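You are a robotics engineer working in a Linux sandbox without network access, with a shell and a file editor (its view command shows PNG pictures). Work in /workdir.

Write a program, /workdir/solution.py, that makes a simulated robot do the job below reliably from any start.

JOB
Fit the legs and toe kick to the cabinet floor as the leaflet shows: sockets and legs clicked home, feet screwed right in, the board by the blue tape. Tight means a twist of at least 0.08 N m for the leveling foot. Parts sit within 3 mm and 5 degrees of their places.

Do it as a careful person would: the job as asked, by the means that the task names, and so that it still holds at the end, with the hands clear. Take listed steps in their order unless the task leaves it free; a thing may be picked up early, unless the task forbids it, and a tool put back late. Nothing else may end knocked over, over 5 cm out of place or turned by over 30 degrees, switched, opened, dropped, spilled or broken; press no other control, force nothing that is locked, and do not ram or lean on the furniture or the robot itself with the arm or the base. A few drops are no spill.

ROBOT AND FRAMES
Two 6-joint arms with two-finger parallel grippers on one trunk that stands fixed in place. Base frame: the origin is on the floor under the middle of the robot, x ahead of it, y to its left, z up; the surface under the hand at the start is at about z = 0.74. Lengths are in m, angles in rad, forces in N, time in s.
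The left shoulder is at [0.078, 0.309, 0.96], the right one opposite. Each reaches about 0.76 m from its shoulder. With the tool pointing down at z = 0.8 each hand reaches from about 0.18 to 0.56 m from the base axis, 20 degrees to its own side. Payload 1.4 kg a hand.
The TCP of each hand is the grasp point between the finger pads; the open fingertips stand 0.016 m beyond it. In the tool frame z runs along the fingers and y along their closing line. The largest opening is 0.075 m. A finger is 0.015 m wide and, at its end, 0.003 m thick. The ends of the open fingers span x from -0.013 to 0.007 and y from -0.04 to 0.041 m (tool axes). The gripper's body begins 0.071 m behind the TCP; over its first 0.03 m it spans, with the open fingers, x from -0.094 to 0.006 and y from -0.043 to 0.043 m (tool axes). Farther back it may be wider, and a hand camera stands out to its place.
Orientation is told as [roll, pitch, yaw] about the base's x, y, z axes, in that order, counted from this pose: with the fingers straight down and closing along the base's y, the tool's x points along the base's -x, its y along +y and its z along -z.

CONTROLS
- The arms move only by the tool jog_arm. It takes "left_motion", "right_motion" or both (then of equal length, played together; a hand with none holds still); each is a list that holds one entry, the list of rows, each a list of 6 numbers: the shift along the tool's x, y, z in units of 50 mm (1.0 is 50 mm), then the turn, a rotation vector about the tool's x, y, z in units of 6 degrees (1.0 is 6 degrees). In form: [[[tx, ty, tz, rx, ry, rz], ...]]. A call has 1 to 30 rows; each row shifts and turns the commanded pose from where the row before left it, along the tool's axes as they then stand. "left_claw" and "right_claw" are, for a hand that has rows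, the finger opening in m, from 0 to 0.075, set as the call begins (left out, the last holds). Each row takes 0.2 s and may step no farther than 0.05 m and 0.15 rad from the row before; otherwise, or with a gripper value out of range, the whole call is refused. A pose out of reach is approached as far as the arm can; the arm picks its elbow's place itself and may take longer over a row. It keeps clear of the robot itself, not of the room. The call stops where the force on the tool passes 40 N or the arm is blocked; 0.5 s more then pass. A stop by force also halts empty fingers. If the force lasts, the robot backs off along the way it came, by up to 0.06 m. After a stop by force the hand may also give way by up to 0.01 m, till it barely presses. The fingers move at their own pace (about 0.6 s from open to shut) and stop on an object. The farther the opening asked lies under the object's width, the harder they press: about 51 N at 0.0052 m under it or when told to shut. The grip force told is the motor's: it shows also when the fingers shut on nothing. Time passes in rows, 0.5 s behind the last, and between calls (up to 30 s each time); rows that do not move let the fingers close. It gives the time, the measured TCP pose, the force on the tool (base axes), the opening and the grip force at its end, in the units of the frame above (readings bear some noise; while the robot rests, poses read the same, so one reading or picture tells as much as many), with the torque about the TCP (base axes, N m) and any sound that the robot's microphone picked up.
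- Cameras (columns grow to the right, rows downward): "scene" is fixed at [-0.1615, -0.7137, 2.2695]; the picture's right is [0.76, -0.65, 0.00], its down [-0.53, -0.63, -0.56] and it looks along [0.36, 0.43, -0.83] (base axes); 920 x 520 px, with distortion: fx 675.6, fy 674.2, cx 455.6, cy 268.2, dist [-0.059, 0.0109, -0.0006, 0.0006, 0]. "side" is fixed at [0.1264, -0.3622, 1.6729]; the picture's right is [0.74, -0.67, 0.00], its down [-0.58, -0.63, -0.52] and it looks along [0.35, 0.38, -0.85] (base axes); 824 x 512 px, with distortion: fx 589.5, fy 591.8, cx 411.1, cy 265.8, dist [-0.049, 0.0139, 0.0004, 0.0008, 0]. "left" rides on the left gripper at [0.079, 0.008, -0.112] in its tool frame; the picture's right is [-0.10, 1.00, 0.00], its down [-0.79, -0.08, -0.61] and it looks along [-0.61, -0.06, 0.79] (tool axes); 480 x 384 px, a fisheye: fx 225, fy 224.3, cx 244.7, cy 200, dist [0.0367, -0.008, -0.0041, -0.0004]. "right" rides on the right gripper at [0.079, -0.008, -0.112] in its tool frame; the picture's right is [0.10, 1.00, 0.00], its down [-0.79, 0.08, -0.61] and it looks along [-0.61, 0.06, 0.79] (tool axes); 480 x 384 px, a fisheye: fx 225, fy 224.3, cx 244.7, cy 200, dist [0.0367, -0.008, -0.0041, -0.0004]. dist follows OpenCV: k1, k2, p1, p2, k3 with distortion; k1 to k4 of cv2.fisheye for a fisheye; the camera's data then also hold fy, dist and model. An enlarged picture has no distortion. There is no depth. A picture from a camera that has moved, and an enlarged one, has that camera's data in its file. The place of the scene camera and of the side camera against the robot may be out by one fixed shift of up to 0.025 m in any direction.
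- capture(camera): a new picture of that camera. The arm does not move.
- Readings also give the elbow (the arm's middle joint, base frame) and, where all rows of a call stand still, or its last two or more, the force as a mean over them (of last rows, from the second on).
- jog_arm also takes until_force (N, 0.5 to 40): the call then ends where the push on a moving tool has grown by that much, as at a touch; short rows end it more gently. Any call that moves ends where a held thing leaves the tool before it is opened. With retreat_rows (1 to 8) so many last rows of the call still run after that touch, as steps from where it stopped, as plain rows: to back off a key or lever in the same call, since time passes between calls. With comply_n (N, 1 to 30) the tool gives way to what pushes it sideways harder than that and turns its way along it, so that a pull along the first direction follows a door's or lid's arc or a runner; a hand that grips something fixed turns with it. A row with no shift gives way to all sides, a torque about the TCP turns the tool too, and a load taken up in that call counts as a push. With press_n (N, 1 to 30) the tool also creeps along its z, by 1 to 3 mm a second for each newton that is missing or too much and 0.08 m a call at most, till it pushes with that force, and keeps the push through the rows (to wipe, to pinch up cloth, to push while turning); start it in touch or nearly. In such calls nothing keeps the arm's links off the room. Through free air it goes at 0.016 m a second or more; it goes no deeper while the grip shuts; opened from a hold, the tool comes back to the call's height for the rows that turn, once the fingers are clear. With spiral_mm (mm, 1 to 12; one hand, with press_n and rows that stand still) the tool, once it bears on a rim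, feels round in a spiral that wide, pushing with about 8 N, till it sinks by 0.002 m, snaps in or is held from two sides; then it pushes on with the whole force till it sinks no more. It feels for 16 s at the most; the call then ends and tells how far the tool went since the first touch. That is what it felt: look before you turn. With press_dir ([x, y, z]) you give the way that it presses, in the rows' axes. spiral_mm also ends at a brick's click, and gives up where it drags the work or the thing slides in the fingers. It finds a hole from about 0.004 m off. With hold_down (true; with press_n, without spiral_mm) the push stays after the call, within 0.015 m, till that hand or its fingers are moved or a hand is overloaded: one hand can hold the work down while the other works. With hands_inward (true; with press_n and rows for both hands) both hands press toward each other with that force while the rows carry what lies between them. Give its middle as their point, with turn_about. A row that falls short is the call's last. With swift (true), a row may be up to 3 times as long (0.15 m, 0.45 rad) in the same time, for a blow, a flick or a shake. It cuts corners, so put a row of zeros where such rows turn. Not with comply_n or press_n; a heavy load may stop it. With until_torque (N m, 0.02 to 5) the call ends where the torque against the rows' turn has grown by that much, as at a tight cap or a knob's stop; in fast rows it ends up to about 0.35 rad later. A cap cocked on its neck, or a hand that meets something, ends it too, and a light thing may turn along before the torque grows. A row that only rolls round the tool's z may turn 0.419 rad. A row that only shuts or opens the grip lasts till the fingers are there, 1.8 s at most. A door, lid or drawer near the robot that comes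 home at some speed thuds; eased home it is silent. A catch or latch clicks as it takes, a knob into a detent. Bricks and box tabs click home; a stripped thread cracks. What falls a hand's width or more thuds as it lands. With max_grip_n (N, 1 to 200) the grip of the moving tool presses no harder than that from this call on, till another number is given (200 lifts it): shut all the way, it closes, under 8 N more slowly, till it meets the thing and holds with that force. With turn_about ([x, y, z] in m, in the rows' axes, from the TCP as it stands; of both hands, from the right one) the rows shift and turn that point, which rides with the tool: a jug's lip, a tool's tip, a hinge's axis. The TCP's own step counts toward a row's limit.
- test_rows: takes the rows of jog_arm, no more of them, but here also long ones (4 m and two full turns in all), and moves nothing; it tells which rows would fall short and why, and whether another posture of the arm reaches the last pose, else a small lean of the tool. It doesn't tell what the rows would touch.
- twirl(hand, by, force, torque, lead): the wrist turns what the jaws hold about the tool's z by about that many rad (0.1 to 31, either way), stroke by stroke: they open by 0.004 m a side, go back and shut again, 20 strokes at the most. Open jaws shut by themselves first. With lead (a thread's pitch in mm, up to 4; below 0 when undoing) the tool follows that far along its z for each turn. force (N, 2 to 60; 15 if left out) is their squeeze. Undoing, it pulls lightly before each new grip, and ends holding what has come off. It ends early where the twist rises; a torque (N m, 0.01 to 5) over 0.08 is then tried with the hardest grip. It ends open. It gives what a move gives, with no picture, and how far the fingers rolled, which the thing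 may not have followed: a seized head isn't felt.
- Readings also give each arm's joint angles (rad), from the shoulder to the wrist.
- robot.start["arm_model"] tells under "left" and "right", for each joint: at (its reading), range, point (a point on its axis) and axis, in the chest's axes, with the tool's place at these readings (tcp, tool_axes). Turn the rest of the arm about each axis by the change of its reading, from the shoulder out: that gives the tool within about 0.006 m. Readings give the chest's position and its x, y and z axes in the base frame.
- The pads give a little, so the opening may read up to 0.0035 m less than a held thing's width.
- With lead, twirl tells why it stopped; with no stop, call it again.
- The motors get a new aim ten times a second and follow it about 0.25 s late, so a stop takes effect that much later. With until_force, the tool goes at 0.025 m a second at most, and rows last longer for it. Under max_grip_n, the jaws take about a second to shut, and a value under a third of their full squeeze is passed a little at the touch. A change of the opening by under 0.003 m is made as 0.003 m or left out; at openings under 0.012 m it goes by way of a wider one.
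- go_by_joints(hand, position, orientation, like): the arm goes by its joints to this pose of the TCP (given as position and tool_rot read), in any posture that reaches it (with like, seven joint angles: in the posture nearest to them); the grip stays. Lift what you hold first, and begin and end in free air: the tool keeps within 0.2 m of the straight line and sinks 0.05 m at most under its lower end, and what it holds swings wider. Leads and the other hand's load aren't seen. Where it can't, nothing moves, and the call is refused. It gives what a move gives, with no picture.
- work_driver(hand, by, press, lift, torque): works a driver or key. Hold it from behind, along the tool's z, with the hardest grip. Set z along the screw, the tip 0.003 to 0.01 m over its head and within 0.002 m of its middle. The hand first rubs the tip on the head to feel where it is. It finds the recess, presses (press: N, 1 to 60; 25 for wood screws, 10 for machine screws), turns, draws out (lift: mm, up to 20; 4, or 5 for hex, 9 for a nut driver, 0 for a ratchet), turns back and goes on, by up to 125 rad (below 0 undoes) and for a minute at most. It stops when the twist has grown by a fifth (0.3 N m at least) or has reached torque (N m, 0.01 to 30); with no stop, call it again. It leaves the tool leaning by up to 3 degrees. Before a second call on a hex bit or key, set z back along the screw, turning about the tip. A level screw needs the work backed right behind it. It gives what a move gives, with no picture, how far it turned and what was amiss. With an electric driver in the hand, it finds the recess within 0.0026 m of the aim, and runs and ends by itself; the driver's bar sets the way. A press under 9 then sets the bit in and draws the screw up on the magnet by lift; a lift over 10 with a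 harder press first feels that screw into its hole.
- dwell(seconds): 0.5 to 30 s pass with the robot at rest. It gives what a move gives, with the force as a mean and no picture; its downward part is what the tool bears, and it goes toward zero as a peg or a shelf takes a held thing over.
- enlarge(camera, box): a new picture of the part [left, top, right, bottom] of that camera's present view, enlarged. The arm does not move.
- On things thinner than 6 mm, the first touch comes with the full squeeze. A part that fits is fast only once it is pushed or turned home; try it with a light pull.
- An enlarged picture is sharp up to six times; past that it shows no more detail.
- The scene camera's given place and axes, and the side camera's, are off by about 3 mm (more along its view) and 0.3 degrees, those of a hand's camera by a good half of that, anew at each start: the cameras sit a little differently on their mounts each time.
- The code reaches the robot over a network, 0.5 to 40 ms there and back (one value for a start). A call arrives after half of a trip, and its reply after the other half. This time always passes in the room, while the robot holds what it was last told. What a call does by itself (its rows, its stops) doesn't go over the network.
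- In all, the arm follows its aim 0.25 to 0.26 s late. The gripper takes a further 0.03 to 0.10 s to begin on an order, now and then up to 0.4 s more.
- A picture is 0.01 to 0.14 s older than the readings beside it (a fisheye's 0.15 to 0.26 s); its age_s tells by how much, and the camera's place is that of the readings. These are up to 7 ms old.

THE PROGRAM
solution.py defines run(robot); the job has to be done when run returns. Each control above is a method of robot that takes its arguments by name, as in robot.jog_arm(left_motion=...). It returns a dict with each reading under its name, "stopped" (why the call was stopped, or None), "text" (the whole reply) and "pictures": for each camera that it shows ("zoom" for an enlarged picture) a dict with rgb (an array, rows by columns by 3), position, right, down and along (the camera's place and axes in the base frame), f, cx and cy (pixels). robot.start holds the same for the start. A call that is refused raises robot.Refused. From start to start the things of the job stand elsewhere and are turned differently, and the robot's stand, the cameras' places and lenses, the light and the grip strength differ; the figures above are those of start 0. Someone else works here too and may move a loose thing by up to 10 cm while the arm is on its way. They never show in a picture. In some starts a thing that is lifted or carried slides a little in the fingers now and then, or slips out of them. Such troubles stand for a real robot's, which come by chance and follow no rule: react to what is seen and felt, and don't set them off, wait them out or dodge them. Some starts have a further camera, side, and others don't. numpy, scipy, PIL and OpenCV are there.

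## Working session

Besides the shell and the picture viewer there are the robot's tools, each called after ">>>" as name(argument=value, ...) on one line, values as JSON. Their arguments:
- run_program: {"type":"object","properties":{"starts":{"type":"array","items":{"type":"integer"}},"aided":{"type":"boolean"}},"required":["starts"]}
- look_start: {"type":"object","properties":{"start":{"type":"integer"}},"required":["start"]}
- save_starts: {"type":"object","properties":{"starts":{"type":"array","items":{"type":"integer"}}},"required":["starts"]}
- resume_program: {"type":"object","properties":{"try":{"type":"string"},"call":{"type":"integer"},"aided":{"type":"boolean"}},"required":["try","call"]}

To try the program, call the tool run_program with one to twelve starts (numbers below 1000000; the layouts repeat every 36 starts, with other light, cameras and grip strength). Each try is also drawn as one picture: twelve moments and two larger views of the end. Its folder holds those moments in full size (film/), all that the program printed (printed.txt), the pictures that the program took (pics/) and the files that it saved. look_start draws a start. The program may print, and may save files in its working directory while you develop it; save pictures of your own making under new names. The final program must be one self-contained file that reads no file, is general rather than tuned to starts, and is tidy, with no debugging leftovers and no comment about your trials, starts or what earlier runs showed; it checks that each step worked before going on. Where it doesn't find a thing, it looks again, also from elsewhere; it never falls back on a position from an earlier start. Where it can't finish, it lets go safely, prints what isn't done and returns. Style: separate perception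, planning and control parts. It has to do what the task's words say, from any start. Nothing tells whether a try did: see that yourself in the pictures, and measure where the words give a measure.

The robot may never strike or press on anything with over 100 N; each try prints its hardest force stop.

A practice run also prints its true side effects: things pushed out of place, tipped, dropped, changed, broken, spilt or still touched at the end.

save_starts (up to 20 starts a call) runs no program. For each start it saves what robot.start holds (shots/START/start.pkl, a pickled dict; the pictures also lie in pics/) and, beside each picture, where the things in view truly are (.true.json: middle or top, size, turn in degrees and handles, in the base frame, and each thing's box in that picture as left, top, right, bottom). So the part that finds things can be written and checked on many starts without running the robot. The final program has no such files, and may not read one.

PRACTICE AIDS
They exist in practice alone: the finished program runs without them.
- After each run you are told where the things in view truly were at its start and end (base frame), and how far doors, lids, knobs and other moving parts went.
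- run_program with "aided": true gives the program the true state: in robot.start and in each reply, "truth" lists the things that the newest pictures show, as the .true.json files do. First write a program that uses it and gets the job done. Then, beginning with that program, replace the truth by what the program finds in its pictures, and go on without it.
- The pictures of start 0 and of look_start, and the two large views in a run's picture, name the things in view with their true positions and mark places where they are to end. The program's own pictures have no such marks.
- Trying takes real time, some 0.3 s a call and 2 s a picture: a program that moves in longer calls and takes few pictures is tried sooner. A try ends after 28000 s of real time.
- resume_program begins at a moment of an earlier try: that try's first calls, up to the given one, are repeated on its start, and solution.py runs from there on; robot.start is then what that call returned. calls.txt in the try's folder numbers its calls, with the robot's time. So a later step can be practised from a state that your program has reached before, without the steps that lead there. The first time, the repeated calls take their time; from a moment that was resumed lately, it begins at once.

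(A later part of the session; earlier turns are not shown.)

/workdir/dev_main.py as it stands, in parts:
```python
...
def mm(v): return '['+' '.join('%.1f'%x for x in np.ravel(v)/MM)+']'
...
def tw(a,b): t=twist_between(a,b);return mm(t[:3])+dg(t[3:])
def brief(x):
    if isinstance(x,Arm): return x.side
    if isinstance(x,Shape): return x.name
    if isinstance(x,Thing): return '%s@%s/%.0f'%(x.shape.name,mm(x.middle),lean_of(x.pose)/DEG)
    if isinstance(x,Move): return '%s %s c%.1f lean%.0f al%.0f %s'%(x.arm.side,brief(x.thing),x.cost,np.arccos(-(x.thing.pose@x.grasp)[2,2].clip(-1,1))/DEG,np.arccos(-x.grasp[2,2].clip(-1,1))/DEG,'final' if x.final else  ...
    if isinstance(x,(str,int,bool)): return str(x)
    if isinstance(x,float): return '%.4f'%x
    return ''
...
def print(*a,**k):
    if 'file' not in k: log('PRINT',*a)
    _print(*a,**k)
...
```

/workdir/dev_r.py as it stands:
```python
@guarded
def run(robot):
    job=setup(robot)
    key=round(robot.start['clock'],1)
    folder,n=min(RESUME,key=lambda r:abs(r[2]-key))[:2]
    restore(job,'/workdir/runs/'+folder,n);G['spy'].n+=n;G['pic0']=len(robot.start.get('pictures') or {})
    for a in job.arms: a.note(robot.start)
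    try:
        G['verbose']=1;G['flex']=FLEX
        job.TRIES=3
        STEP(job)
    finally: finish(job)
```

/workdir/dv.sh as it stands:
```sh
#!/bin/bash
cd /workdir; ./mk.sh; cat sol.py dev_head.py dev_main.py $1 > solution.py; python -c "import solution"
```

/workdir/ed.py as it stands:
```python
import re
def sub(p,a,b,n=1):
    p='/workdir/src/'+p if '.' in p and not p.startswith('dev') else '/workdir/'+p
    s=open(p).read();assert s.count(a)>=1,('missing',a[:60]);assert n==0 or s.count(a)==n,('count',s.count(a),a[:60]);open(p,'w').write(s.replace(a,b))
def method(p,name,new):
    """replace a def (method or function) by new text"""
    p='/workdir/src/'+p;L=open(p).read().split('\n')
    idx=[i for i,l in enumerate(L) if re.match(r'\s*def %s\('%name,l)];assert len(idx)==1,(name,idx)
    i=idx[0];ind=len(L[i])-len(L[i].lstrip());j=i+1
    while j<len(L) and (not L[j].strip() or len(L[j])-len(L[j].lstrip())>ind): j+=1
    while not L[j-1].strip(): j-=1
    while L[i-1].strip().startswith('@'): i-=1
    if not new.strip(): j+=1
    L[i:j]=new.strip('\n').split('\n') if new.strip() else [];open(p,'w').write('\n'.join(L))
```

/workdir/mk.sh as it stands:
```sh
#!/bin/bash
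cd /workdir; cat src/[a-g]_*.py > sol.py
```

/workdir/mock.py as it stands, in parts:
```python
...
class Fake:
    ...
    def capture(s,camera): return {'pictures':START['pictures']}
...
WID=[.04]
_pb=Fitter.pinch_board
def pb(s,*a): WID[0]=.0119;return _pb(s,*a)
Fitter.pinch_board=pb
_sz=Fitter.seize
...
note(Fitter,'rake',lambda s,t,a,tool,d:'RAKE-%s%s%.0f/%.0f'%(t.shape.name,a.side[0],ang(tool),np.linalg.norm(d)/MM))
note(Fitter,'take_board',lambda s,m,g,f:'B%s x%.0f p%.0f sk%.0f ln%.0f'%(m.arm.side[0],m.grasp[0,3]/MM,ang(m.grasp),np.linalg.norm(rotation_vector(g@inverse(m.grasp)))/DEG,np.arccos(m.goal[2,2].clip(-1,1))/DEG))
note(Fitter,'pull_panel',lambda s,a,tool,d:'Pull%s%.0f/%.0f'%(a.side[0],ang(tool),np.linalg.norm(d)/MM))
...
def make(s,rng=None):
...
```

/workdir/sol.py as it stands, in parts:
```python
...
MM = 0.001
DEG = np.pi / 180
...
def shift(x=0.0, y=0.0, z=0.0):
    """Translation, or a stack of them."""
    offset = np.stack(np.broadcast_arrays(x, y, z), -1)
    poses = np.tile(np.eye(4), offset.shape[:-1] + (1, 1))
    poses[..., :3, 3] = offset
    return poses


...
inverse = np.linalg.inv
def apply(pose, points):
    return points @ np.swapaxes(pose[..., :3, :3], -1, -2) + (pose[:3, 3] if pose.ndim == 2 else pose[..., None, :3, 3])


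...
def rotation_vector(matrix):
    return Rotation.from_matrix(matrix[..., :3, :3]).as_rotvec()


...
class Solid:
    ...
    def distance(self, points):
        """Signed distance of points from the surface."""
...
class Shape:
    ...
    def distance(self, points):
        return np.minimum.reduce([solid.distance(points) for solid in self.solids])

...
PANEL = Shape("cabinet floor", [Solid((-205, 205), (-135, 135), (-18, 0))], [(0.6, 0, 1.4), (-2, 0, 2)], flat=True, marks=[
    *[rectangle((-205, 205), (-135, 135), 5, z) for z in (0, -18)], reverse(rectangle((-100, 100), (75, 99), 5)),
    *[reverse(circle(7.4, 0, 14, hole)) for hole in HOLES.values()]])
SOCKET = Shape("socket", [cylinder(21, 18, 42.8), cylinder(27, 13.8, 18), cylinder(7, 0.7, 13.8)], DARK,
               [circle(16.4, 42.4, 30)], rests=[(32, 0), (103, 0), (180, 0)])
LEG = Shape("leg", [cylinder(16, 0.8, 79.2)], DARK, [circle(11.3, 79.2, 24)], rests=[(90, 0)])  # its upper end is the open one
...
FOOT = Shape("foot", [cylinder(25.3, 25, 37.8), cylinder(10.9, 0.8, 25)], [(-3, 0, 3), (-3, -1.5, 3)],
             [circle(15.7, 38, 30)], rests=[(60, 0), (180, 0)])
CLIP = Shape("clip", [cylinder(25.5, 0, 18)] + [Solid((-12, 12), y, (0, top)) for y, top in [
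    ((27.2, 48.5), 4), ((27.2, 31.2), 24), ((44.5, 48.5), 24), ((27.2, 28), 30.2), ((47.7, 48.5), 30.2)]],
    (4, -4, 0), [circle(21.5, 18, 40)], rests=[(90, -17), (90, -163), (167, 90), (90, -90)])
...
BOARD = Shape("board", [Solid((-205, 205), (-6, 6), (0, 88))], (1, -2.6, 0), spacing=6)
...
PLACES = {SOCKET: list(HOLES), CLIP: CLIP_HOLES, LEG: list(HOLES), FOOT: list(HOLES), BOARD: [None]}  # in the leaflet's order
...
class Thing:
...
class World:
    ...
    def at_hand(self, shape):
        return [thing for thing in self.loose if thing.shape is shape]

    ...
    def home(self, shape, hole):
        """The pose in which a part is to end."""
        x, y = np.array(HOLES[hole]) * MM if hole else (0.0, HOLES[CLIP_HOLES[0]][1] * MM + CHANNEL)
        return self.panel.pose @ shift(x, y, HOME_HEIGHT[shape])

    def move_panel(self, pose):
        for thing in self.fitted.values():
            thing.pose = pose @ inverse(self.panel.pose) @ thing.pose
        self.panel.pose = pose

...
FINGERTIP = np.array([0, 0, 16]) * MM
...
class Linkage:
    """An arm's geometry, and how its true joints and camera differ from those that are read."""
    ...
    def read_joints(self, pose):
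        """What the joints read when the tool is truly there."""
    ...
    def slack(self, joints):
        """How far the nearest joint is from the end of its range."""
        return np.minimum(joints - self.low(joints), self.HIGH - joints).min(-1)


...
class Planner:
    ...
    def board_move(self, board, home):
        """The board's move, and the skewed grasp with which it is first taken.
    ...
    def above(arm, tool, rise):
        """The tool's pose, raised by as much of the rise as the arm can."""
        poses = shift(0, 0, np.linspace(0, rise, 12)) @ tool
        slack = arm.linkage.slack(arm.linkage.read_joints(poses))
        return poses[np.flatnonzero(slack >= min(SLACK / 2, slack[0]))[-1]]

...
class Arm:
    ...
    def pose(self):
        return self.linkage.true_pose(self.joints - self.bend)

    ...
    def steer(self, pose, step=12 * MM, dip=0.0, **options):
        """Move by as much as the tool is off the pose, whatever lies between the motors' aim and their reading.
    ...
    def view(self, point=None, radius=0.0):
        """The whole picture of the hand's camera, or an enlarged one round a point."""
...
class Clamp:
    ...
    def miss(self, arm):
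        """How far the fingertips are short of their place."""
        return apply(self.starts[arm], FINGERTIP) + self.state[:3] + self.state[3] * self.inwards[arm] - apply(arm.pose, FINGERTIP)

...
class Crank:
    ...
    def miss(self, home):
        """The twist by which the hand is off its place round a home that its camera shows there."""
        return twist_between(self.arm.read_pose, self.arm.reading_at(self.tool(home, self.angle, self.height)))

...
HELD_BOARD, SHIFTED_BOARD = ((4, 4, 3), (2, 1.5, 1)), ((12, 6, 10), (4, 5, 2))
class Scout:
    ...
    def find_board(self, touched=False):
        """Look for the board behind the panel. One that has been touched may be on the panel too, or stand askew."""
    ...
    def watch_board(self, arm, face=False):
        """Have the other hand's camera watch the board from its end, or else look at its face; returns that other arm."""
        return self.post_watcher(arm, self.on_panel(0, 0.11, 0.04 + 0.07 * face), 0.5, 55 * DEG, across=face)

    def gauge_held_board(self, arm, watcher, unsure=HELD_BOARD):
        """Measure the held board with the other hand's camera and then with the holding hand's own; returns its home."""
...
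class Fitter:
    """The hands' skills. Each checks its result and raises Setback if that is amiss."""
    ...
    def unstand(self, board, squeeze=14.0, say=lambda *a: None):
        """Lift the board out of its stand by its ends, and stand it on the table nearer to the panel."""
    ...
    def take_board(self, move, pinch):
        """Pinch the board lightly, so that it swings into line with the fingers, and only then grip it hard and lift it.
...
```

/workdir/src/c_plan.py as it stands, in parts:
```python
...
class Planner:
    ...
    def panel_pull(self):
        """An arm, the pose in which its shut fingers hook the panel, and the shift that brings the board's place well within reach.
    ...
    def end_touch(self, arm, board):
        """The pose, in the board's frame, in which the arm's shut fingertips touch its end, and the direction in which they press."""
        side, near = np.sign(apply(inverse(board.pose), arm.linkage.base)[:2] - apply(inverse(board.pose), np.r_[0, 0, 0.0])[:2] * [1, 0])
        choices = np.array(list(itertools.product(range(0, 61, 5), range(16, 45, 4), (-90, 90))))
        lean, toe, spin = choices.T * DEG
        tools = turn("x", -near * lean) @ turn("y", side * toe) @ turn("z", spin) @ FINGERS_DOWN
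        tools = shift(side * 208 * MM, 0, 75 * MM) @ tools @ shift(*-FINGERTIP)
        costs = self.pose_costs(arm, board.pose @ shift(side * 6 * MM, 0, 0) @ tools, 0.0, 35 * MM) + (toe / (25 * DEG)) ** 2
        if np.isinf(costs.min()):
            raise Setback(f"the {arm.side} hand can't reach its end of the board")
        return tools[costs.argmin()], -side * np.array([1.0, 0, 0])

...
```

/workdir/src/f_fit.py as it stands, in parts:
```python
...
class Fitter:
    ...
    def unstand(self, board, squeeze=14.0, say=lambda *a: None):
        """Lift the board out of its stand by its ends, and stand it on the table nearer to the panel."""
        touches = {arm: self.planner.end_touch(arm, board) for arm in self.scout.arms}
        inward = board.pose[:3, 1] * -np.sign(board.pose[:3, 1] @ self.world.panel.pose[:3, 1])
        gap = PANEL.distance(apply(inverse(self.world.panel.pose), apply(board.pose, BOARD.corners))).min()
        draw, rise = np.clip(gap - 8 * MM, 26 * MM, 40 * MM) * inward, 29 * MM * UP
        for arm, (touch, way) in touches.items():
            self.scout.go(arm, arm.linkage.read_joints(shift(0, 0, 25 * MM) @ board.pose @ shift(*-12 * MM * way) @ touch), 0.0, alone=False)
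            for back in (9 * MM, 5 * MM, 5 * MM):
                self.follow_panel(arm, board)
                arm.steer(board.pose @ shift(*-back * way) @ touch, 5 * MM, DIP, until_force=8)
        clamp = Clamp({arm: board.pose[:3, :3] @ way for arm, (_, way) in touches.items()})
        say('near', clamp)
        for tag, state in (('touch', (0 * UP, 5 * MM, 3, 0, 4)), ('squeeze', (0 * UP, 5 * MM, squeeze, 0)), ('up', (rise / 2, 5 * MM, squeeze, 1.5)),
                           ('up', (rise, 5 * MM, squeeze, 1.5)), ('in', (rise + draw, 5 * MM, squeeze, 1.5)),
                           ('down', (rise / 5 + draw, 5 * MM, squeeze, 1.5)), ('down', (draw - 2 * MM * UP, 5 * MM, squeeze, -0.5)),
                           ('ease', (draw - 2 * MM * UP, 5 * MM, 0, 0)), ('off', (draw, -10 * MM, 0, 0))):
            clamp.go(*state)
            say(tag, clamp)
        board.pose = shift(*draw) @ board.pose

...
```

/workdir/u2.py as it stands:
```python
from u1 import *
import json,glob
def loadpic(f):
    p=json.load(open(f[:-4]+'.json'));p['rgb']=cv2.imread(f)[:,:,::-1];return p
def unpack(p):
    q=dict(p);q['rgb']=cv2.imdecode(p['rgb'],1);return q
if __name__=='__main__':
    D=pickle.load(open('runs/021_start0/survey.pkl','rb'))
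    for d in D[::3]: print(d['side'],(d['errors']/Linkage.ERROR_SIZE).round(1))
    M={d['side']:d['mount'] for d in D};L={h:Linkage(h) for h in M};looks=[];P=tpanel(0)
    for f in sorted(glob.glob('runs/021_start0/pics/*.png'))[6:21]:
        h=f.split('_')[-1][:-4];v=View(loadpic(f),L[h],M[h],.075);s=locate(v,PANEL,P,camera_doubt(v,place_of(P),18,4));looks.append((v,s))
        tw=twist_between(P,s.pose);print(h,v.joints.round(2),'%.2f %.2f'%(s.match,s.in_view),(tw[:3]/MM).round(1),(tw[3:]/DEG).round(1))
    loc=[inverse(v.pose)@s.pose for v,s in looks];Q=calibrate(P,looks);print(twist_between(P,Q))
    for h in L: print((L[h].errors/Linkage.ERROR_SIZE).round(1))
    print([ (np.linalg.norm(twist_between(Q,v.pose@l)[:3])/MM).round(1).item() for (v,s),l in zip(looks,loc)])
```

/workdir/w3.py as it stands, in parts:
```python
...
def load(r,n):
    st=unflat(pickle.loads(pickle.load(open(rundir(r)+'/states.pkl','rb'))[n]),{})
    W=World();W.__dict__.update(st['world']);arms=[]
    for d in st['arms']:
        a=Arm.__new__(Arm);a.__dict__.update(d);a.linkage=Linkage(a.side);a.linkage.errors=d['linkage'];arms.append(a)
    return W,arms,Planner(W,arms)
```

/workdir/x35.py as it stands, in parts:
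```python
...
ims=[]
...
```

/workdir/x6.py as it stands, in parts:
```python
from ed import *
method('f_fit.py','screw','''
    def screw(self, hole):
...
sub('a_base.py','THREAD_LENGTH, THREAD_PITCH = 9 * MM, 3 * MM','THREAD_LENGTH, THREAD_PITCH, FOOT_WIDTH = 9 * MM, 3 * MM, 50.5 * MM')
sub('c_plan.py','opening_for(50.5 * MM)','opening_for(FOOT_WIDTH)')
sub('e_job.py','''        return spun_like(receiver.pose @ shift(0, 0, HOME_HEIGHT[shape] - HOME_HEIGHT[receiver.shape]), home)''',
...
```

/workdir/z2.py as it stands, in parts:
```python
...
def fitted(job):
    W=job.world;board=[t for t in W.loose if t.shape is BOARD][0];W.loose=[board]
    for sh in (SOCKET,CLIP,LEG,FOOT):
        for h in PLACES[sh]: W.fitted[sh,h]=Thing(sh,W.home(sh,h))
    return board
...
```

```bash
cd /workdir; cat > e2.py <<'EOF'
from ed import *
sub('c_plan.py','''        side, near = np.sign(apply(inverse(board.pose), arm.linkage.base)[:2] - apply(inverse(board.pose), np.r_[0, 0, 0.0])[:2] * [1, 0])
''','''        side, near = np.sign([board.pose[1, 0] * arm.linkage.base[1], apply(inverse(board.pose), arm.linkage.base)[1]])
''')
s=open('mock.py').read()
s=s.replace('_pb=Fitter.pinch_board','_pb=Fitter.take_board').replace('Fitter.pinch_board=pb','Fitter.take_board=pb').replace("lambda s,m,g,f:'B%s","lambda s,m,g:'B%s")
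open('mock.py','w').write(s)
EOF
python e2.py; ./mk.sh; cat > x47.py <<'EOF'
from mock import *
for s in (0,5,10,15,18,21,28,8,12,20,22,24,35,7,17,23):
  for r in (None,1):
    job=make(s,r and np.random.default_rng(s));W=job.world;P=job.planner;b=W.at_hand(BOARD)[0];pl=P.panel_pull()
    if pl: W.move_panel(shift(*pl[2])@W.panel.pose)
    for sh in (SOCKET,LEG,FOOT,CLIP):
        W.loose=[t for t in W.loose if t.shape is not sh]
        for h in PLACES[sh]: W.fitted[sh,h]=Thing(sh,W.home(sh,h))
    out=[s,'gap %.0f'%(PANEL.distance(apply(inverse(W.panel.pose),apply(b.pose,BOARD.corners))).min()/MM)]
    for a in job.arms:
        try:
            T,w=P.end_touch(a,b);q=a.linkage.read_joints(b.pose@T);out+=[a.side[0],(T[0,3]/MM).round(),T[:3,2].round(2),'bend %.2f sl %.2f'%(q[2]-Linkage.BEND,a.linkage.slack(q))]
        except Setback as e: out.append(a.side[0]+' NO')
    print(*out)
EOF
python x47.py
```

```text
0 gap 81 l -212.0 [ 0.28  0.62 -0.74] bend 0.77 sl 0.65 r 212.0 [-0.28  0.68 -0.68] bend 0.81 sl 0.69
0 gap 81 l -212.0 [ 0.28  0.62 -0.74] bend 0.86 sl 0.57 r 212.0 [-0.28  0.62 -0.74] bend 0.68 sl 0.43
5 gap 78 l -212.0 [ 0.28  0.62 -0.74] bend 0.80 sl 0.68 r 212.0 [-0.28  0.68 -0.68] bend 0.86 sl 0.74
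5 gap 78 l -212.0 [ 0.28  0.62 -0.74] bend 0.73 sl 0.50 r 212.0 [-0.28  0.68 -0.68] bend 0.70 sl 0.37
10 gap 74 l -212.0 [ 0.28  0.62 -0.74] bend 0.88 sl 0.76 r 212.0 [-0.28  0.62 -0.74] bend 0.86 sl 0.74
10 gap 74 l -212.0 [ 0.28  0.62 -0.74] bend 0.90 sl 0.78 r 212.0 [-0.28  0.62 -0.74] bend 0.73 sl 0.44
15 gap 66 l -212.0 [ 0.28  0.68 -0.68] bend 0.88 sl 0.76 r 212.0 [-0.28  0.68 -0.68] bend 0.68 sl 0.56
15 gap 66 l -212.0 [ 0.28  0.68 -0.68] bend 0.75 sl 0.46 r 212.0 [-0.28  0.74 -0.62] bend 0.64 sl 0.27
18 gap 69 l -212.0 [ 0.28  0.62 -0.74] bend 0.80 sl 0.68 r 212.0 [-0.28  0.68 -0.68] bend 0.86 sl 0.74
18 gap 69 l -212.0 [ 0.28  0.68 -0.68] bend 0.76 sl 0.37 r 212.0 [-0.28  0.62 -0.74] bend 0.69 sl 0.53
21 gap 77 l -212.0 [ 0.28  0.62 -0.74] bend 0.86 sl 0.74 r 212.0 [-0.28  0.62 -0.74] bend 0.79 sl 0.67
21 gap 77 l -212.0 [ 0.28  0.55 -0.79] bend 0.81 sl 0.50 r 212.0 [-0.28  0.62 -0.74] bend 0.89 sl 0.58
28 gap 71 l -212.0 [ 0.28  0.62 -0.74] bend 0.80 sl 0.68 r 212.0 [-0.28  0.68 -0.68] bend 0.86 sl 0.74
28 gap 71 l -212.0 [ 0.28  0.68 -0.68] bend 0.87 sl 0.55 r 212.0 [-0.28  0.62 -0.74] bend 0.75 sl 0.50
8 gap 34 l -212.0 [ 0.28  0.55 -0.79] bend 0.94 sl 0.82 r 212.0 [-0.28  0.55 -0.79] bend 0.77 sl 0.65
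8 gap 34 l -212.0 [ 0.28  0.55 -0.79] bend 0.88 sl 0.63 r 212.0 [-0.28  0.55 -0.79] bend 0.81 sl 0.65
12 gap 42 l -212.0 [ 0.28  0.55 -0.79] bend 0.94 sl 0.82 r 212.0 [-0.28  0.55 -0.79] bend 0.77 sl 0.65
12 gap 42 l -212.0 [ 0.28  0.55 -0.79] bend 0.95 sl 0.83 r 212.0 [-0.28  0.55 -0.79] bend 0.86 sl 0.59
20 gap 33 l -212.0 [ 0.28  0.55 -0.79] bend 0.94 sl 0.82 r 212.0 [-0.28  0.55 -0.79] bend 0.77 sl 0.65
20 gap 33 l -212.0 [ 0.28  0.48 -0.83] bend 0.78 sl 0.57 r 212.0 [-0.28  0.62 -0.74] bend 0.79 sl 0.46
22 gap 53 l -212.0 [ 0.28  0.48 -0.83] bend 0.92 sl 0.80 r 212.0 [-0.28  0.48 -0.83] bend 0.86 sl 0.74
22 gap 53 l -212.0 [ 0.28  0.55 -0.79] bend 0.94 sl 0.58 r 212.0 [-0.28  0.48 -0.83] bend 0.82 sl 0.62
24 gap 39 l -212.0 [ 0.28  0.48 -0.83] bend 0.92 sl 0.80 r 212.0 [-0.28  0.48 -0.83] bend 0.86 sl 0.74
24 gap 39 l -212.0 [ 0.28  0.48 -0.83] bend 0.89 sl 0.66 r 212.0 [-0.28  0.55 -0.79] bend 0.88 sl 0.54
35 gap 33 l -212.0 [ 0.28  0.48 -0.83] bend 0.92 sl 0.80 r 212.0 [-0.28  0.48 -0.83] bend 0.86 sl 0.74
35 gap 33 l -212.0 [ 0.28  0.41 -0.87] bend 0.77 sl 0.52 r 212.0 [-0.28  0.48 -0.83] bend 0.75 sl 0.46
7 gap 71 l -212.0 [ 0.28  0.25 -0.93] bend 0.90 sl 0.64 r NO
7 gap 71 l -212.0 [ 0.28  0.25 -0.93] bend 0.89 sl 0.61 r NO
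17 gap 30 l -212.0 [ 0.28  0.25 -0.93] bend 0.82 sl 0.46 r NO
17 gap 30 l -212.0 [ 0.28  0.25 -0.93] bend 1.01 sl 0.47 r NO
23 gap 98 l -212.0 [ 0.28  0.68 -0.68] bend 0.70 sl 0.58 r 212.0 [-0.28  0.74 -0.62] bend 0.71 sl 0.59
23 gap 98 l -212.0 [ 0.28  0.79 -0.55] bend 0.73 sl 0.26 r 212.0 [-0.28  0.79 -0.55] bend 0.81 sl 0.58
```

```bash
cd /workdir; cat > dev_x.py <<'EOF'
RESUME=[('039_start28',251,439.1),('039_start10',235,370.1),('039_start15',228,337.6),('039_start5',238,377.3)]
FLEX=False
def tb():
    G['spy'].capture(camera='scene');T=G['spy'].truth;T=T['things'] if isinstance(T,dict) else T
    return [('%.0f %.0f %.0f t%d y%d %s'%(*np.array(t['centre'])/MM,t['tilt'],t['yaw'],(np.array(t['foot_top_z'])/MM-740).round().astype(int))) for t in T if t['name']=='toe kick board']
def STEP(job):
    G['verbose']=0;F,S,W=job.fitter,job.scout,job.world
    board=S.find_board()
    def say(tag,c):
        print(tag,*[mm(c.miss(a)@W.panel.pose[:3,:3])+str((a.force@W.panel.pose[:3,:3]).round().astype(int)) for a in job.arms],*tb())
        if tag in('near','squeeze','in'): [a.view() for a in job.arms]
    F.unstand(board,14,say)
    for a in job.arms: a.steer(job.planner.above(a,a.pose,40*MM),step=8*MM)
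    move,pinch=job.planner.board_move(S.find_board(True),W.home(BOARD,None));arm=move.arm
    print(brief(move),'skew %.0f along %.0f'%(rotation_vector(pinch@inverse(move.grasp))[0]/DEG,move.grasp[0,3]/MM),tb())
    print(F.take_board(move,pinch),arm.width,tb())
    old=arm.load.seat.copy();S.gauge_held_board(arm,S.watch_board(arm,face=True),SHIFTED_BOARD);print('seat',tw(old@shift(0,0,.076),arm.load.seat@shift(0,0,.076)))
EOF
cat dev_f.py dev_x.py dev_r.py > dev_y.py; ./dv.sh dev_y.py
```

```text
(no output)
```

>>> resume_program(try="039_start10", call=235, aided=true)

```text
start 10: the program ran to its end; ended at 469 s after 66 calls; force stops 0; side effects: none; picture: runs/050_start10/film.png
truly, at the start (base frame, m): cabinet floor middle [0.479, 0.01, 0.749], turned -94.0 degrees; toe kick clip middle [0.37, -0.42, 0.755], turned 125.0 degrees; toe kick clip middle [0.63, -0.323, 0.755], turned -83.0 degrees; toe kick board middle [0.668, 0.02, 0.784], turned -90.0 degrees; leg socket middle [0.373, 0.288, 0.763], turned -90.0 degrees; cabinet leg middle [0.385, 0.361, 0.756], turned -176.0 degrees; leveling foot middle [0.495, -0.326, 0.759], turned -34.0 degrees; leg socket middle [0.458, 0.288, 0.763], turned -90.0 degrees; cabinet leg middle [0.463, 0.35, 0.78], turned -84.0 degrees; leveling foot middle [0.457, -0.248, 0.759], turned -90.0 degrees; leg socket middle [0.543, 0.288, 0.763], turned -90.0 degrees; cabinet leg middle [0.549, 0.392, 0.756], turned -39.0 degrees; leveling foot middle [0.727, -0.411, 0.759], turned 170.0 degrees; leg socket middle [0.628, 0.288, 0.763], turned -90.0 degrees; cabinet leg middle [0.648, 0.373, 0.78], turned -96.0 degrees; leveling foot middle [0.471, -0.42, 0.759], turned 48.0 degrees
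truly, at the end (base frame, m): cabinet floor middle [0.447, 0.011, 0.749], turned -95.0 degrees; toe kick clip middle [0.524, -0.151, 0.778], turned -94.0 degrees; toe kick clip middle [0.548, 0.159, 0.779], turned -97.0 degrees; toe kick board middle [0.668, 0.004, 0.784], turned -90.0 degrees; leg socket middle [0.536, 0.159, 0.767], turned 164.0 degrees; cabinet leg middle [0.385, 0.361, 0.756], turned -176.0 degrees; leveling foot middle [0.495, -0.326, 0.759], turned -34.0 degrees; leg socket middle [0.458, 0.288, 0.763], turned -90.0 degrees; cabinet leg middle [0.463, 0.35, 0.78], turned -84.0 degrees; leveling foot middle [0.457, -0.248, 0.759], turned -90.0 degrees; leg socket middle [0.512, -0.15, 0.767], turned -134.0 degrees; cabinet leg middle [0.549, 0.392, 0.756], turned -39.0 degrees; leveling foot middle [0.727, -0.411, 0.759], turned 170.0 degrees; leg socket middle [0.628, 0.288, 0.763], turned -90.0 degrees; cabinet leg middle [0.648, 0.373, 0.78], turned -96.0 degrees; leveling foot middle [0.471, -0.42, 0.759], turned 48.0 degrees
near [0.0 0.0 0.0][0 0 1] [0.0 0.0 0.0][-1  3  0] 668 20 784 t0 y-90 [ 0 88]
touch [-3.3 -0.8 -1.5][-2 -3  1] [3.2 -1.6 -1.9][3 1 0] 668 20 784 t0 y-90 [ 0 88]
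squeeze [-5.4 0.5 -0.2][-12  -2  -1] [4.8 -0.1 -1.9][12 -1 -1] 668 20 784 t0 y-90 [ 0 88]
up [-5.9 1.3 1.5][-13   0  -2] [4.9 -0.9 -0.8][12  3 -3] 668 20 793 t1 y-90 [  6 100]
up [-47.4 4.6 -11.7][ 0 -1 -1] [46.1 9.5 -15.3][-1  3 -1] 667 2 784 t1 y-90 [ 0 88]
in [-46.6 3.3 -12.0][ 0  5 -1] [44.4 8.2 -15.1][0 4 0] 667 2 784 t0 y-90 [ 0 88]
down [-46.2 2.7 -15.1][0 0 1] [45.1 8.0 -19.8][ 1 -1  1] 667 2 784 t0 y-90 [ 0 88]
down [-46.4 6.6 -10.4][ 0 -2  1] [43.9 11.6 -15.6][0 0 1] 667 2 784 t0 y-90 [ 0 88]
ease [-3.3 1.4 2.4][ 0 -2  0] [2.6 -0.8 -3.2][0 0 0] 667 2 784 t0 y-90 [ 0 88]
off [-1.0 -0.9 2.2][ 0  1 -1] [0.6 -1.4 0.3][ 0  0 -1] 667 2 784 t0 y-90 [ 0 88]
right board@[670.7 0.7 784.7]/1 c10.3 lean40 al40 final skew 30 along 37 ['667 2 784 t0 y-90 [ 0 88]']
False 0.0601 ['668 4 784 t0 y-90 [ 0 88]']
t 469 n 301 fitted 12
CRASH AttributeError("'NoneType' object has no attribute 'seat'") [('g', 2741), ('run', 2984), ('STEP', 2973)]
```

```bash
cd /workdir; ls runs/050_start10/pics/*.png | sed 's/.*\///' | tr '\n' ' '; cat w0.py
```

```text
272_zoom.png 273_left.png 274_right.png 278_left.png 280_left.png 283_left.png 285_left.png 288_right.png 290_right.png 292_right.png 294_scene.png 295_left.png 296_right.png 298_scene.png 300_scene.png 301_left.png 302_right.png 304_scene.png 306_scene.png 308_scene.png 309_left.png 310_right.png 312_scene.png 314_scene.png 316_scene.png 318_scene.png 323_left.png 325_right.png 326_zoom.png 327_left.png 328_scene.png 331_right.png 333_right.png 335_right.png 339_scene.png from u2 import *
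import os
SHAPES={s.name:s for s in (CLIP_RING,CLIP_CHANNEL,PANEL,SOCKET,LEG,FOOT,CLIP,BOARD,LEAFLET,RACK,ROBOT_BEAM,HAND,LINK)}
def rundir(r): return sorted(glob.glob('/workdir/runs/%s*'%r),key=len)[0]
def pics(r): return sorted([f for f in glob.glob(rundir(r)+'/pics/*.png') if not os.path.basename(f).startswith('000_')],key=lambda f:int(os.path.basename(f).split('_')[0]))
def views(r): return pickle.load(open(rundir(r)+'/views.pkl','rb'))
def remake(r,d):
    L=Linkage(d['side']);L.errors=d['errors'];v=View(loadpic(pics(r)[d['pic']-1]),L,d['mount'],d['width'])
    return v,SHAPES[d['shape']],[Thing(SHAPES[n],p) for n,p in d['others']]
def show(r,ks,n=3,name='a',size=400):
    V=views(r);ims=[]
    for k in ks:
        ds=[d for d in V if d['pic']==k]
        if ds:
            X=[(remake(r,d),d) for d in ds];v=X[0][0][0];im=draw(v,[(x[1],d['pose'],x[2]) for x,d in X],size/v.size[1])
        else: im=cv2.imread(pics(r)[k-1]);im=cv2.resize(im,None,fx=size/im.shape[0],fy=size/im.shape[0],interpolation=cv2.INTER_AREA)
        cv2.putText(im,str(k),(5,20),0,.7,(0,0,255),2);ims.append(im)
    sheet(ims,n,name)
if __name__=='__main__':
    import sys;show(sys.argv[1],eval(sys.argv[2]),*map(eval,sys.argv[3:4]),size=int(sys.argv[4]) if len(sys.argv)>4 else 400)
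```

```bash
cd /workdir; cat > mont.py <<'EOF'
import sys,glob
from PIL import Image,ImageDraw
run,cols,crop=sys.argv[1],int(sys.argv[2]),eval(sys.argv[3]);H=int(sys.argv[4]);ims=[]
for n in sys.argv[5:]:
    f=glob.glob(f'/workdir/runs/{run}*/pics/{int(n):03d}_*.png')[0];im=Image.open(f).convert('RGB')
    if crop and im.size==(480,384): im=im.crop(crop)
    im=im.resize((im.width*H//im.height,H),Image.LANCZOS);ImageDraw.Draw(im).text((4,4),n,fill='red');ims.append(im)
w=max(i.width for i in ims);o=Image.new('RGB',(w*cols,H*-(-len(ims)//cols)))
for i,im in enumerate(ims): o.paste(im,(i%cols*w,i//cols*H))
o.save('/workdir/v/a.png')
EOF
python mont.py 050_start10 2 "(120,90,360,290)" 420 295 296 301 302
```

```text
(no output)
```

View /workdir/v/a.png

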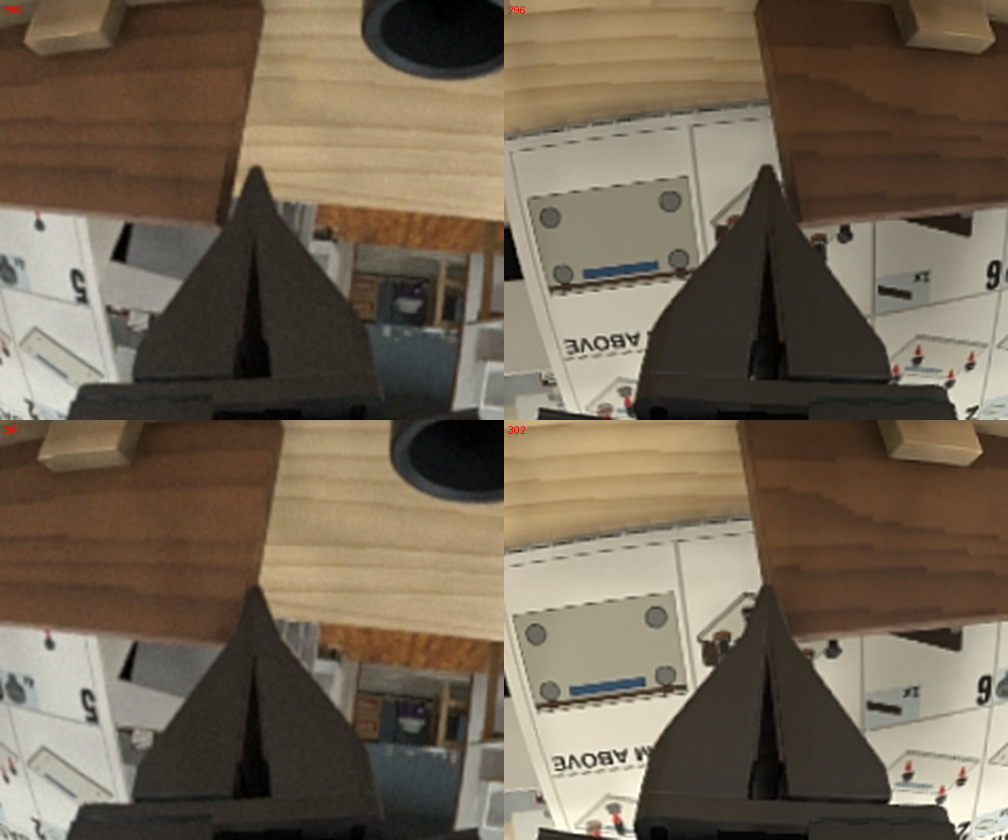

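```bash
cd /workdir; cat > e2.py <<'EOF'
from ed import *
sub('c_plan.py','range(16, 45, 4)','range(26, 45, 4)')
sub('c_plan.py','side * 208 * MM, 0, 75 * MM','side * 208 * MM, 0, 68 * MM')
sub('f_fit.py',"""('up', (rise / 2, 5 * MM, squeeze, 1.5)),""","""*[('up', (rise * k / 4, 5 * MM, squeeze, 1.5, 4)) for k in (1, 2, 3)],""")
sub('dev_x.py',"if tag in('near','squeeze','in'): [a.view() for a in job.arms]","if tag in('squeeze','up','in'): [a.view(apply(a.pose,FINGERTIP),.05) for a in job.arms]\n        assert abs(c.miss(job.arms[0])@c.inwards[job.arms[0]])<.025")
sub('dev_x.py',"F.unstand(board,14","F.unstand(board,16")
EOF
python e2.py; cat dev_f.py dev_x.py dev_r.py > dev_y.py; ./dv.sh dev_y.py
```

```text
(no output)
```

>>> resume_program(try="039_start10", call=235, aided=true)

```text
start 10: the program ran to its end; ended at 487 s after 86 calls; force stops 0; side effects: lg kick is still touched; picture: runs/051_start10/film.png
truly, at the start (base frame, m): cabinet floor middle [0.479, 0.01, 0.749], turned -94.0 degrees; toe kick clip middle [0.37, -0.42, 0.755], turned 125.0 degrees; toe kick clip middle [0.63, -0.323, 0.755], turned -83.0 degrees; toe kick board middle [0.668, 0.02, 0.784], turned -90.0 degrees; leg socket middle [0.373, 0.288, 0.763], turned -90.0 degrees; cabinet leg middle [0.385, 0.361, 0.756], turned -176.0 degrees; leveling foot middle [0.495, -0.326, 0.759], turned -34.0 degrees; leg socket middle [0.458, 0.288, 0.763], turned -90.0 degrees; cabinet leg middle [0.463, 0.35, 0.78], turned -84.0 degrees; leveling foot middle [0.457, -0.248, 0.759], turned -90.0 degrees; leg socket middle [0.543, 0.288, 0.763], turned -90.0 degrees; cabinet leg middle [0.549, 0.392, 0.756], turned -39.0 degrees; leveling foot middle [0.727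, -0.411, 0.759], turned 170.0 degrees; leg socket middle [0.628, 0.288, 0.763], turned -90.0 degrees; cabinet leg middle [0.648, 0.373, 0.78], turned -96.0 degrees; leveling foot middle [0.471, -0.42, 0.759], turned 48.0 degrees
truly, at the end (base frame, m): cabinet floor middle [0.447, 0.011, 0.749], turned -95.0 degrees; toe kick clip middle [0.524, -0.151, 0.778], turned -94.0 degrees; toe kick clip middle [0.548, 0.159, 0.779], turned -97.0 degrees; toe kick board middle [0.632, 0.013, 0.812], turned -90.0 degrees; leg socket middle [0.536, 0.159, 0.767], turned 164.0 degrees; cabinet leg middle [0.385, 0.361, 0.756], turned -176.0 degrees; leveling foot middle [0.495, -0.326, 0.759], turned -34.0 degrees; leg socket middle [0.458, 0.288, 0.763], turned -90.0 degrees; cabinet leg middle [0.463, 0.35, 0.78], turned -84.0 degrees; leveling foot middle [0.457, -0.248, 0.759], turned -90.0 degrees; leg socket middle [0.512, -0.15, 0.767], turned -134.0 degrees; cabinet leg middle [0.549, 0.392, 0.756], turned -39.0 degrees; leveling foot middle [0.727, -0.411, 0.759], turned 170.0 degrees; leg socket middle [0.628, 0.288, 0.763], turned -90.0 degrees; cabinet leg middle [0.648, 0.373, 0.78], turned -96.0 degrees; leveling foot middle [0.471, -0.42, 0.759], turned 48.0 degrees
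near [0.0 0.0 0.0][ 0 -1  0] [0.0 0.0 0.0][ 0 -2  0] 668 20 784 t0 y-90 [ 0 88]
touch [-0.9 -1.3 -1.6][-2 -4  0] [2.1 -0.5 0.2][ 3 -3  1] 669 18 784 t0 y-90 [ 0 88]
squeeze [-3.4 0.4 -1.3][-13  -2  -1] [3.0 1.7 -0.4][13 -1 -1] 667 17 784 t1 y-90 [ 0 88]
up [-4.1 -0.7 1.4][-14  -1  -3] [3.5 1.1 1.2][14 -1 -2] 668 17 789 t1 y-90 [ 4 94]
up [-3.7 -0.8 0.3][-14   2  -3] [3.7 0.7 0.6][14  2 -3] 668 17 796 t1 y-90 [ 12 101]
up [-3.8 0.0 1.7][-14  -1  -3] [3.2 0.2 0.3][13  4 -2] 668 17 802 t1 y-90 [ 18 107]
up [-3.6 -0.9 0.9][-13   1  -3] [3.5 0.2 0.9][13  1 -3] 668 17 809 t1 y-90 [ 24 114]
in [-4.3 0.8 1.6][-14   3  -2] [2.7 1.7 0.7][14  5 -2] 627 16 809 t1 y-90 [ 25 114]
down [-4.3 0.7 -2.5][-15  -2   0] [2.9 0.4 -3.8][14  1  0] 628 16 792 t1 y-90 [ 7 96]
down [-4.3 0.5 -2.6][-14   0   1] [2.9 -0.1 -4.1][15  1  3] 628 16 784 t1 y-90 [ 0 88]
ease [-0.3 -1.4 -1.6][ 0 -2  1] [-0.9 -2.0 -0.3][ 0 -1  1] 628 16 784 t1 y-90 [ 0 88]
off [-0.7 -2.5 -0.4][ 1 -2  0] [-0.9 0.2 3.4][ 0  2 -1] 627 16 784 t0 y-90 [ 0 88]
right board@[630.9 15.2 785.4]/1 c8.0 lean20 al20 final skew 21 along 32 ['627 16 784 t0 y-90 [ 0 88]']
True 0.0117 ['631 13 811 t19 y-90 [ 23 120]']
seat [2.2 0.3 -0.1][-0.4 -0.3 -0.1]
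t 486 n 321 fitted 12
```

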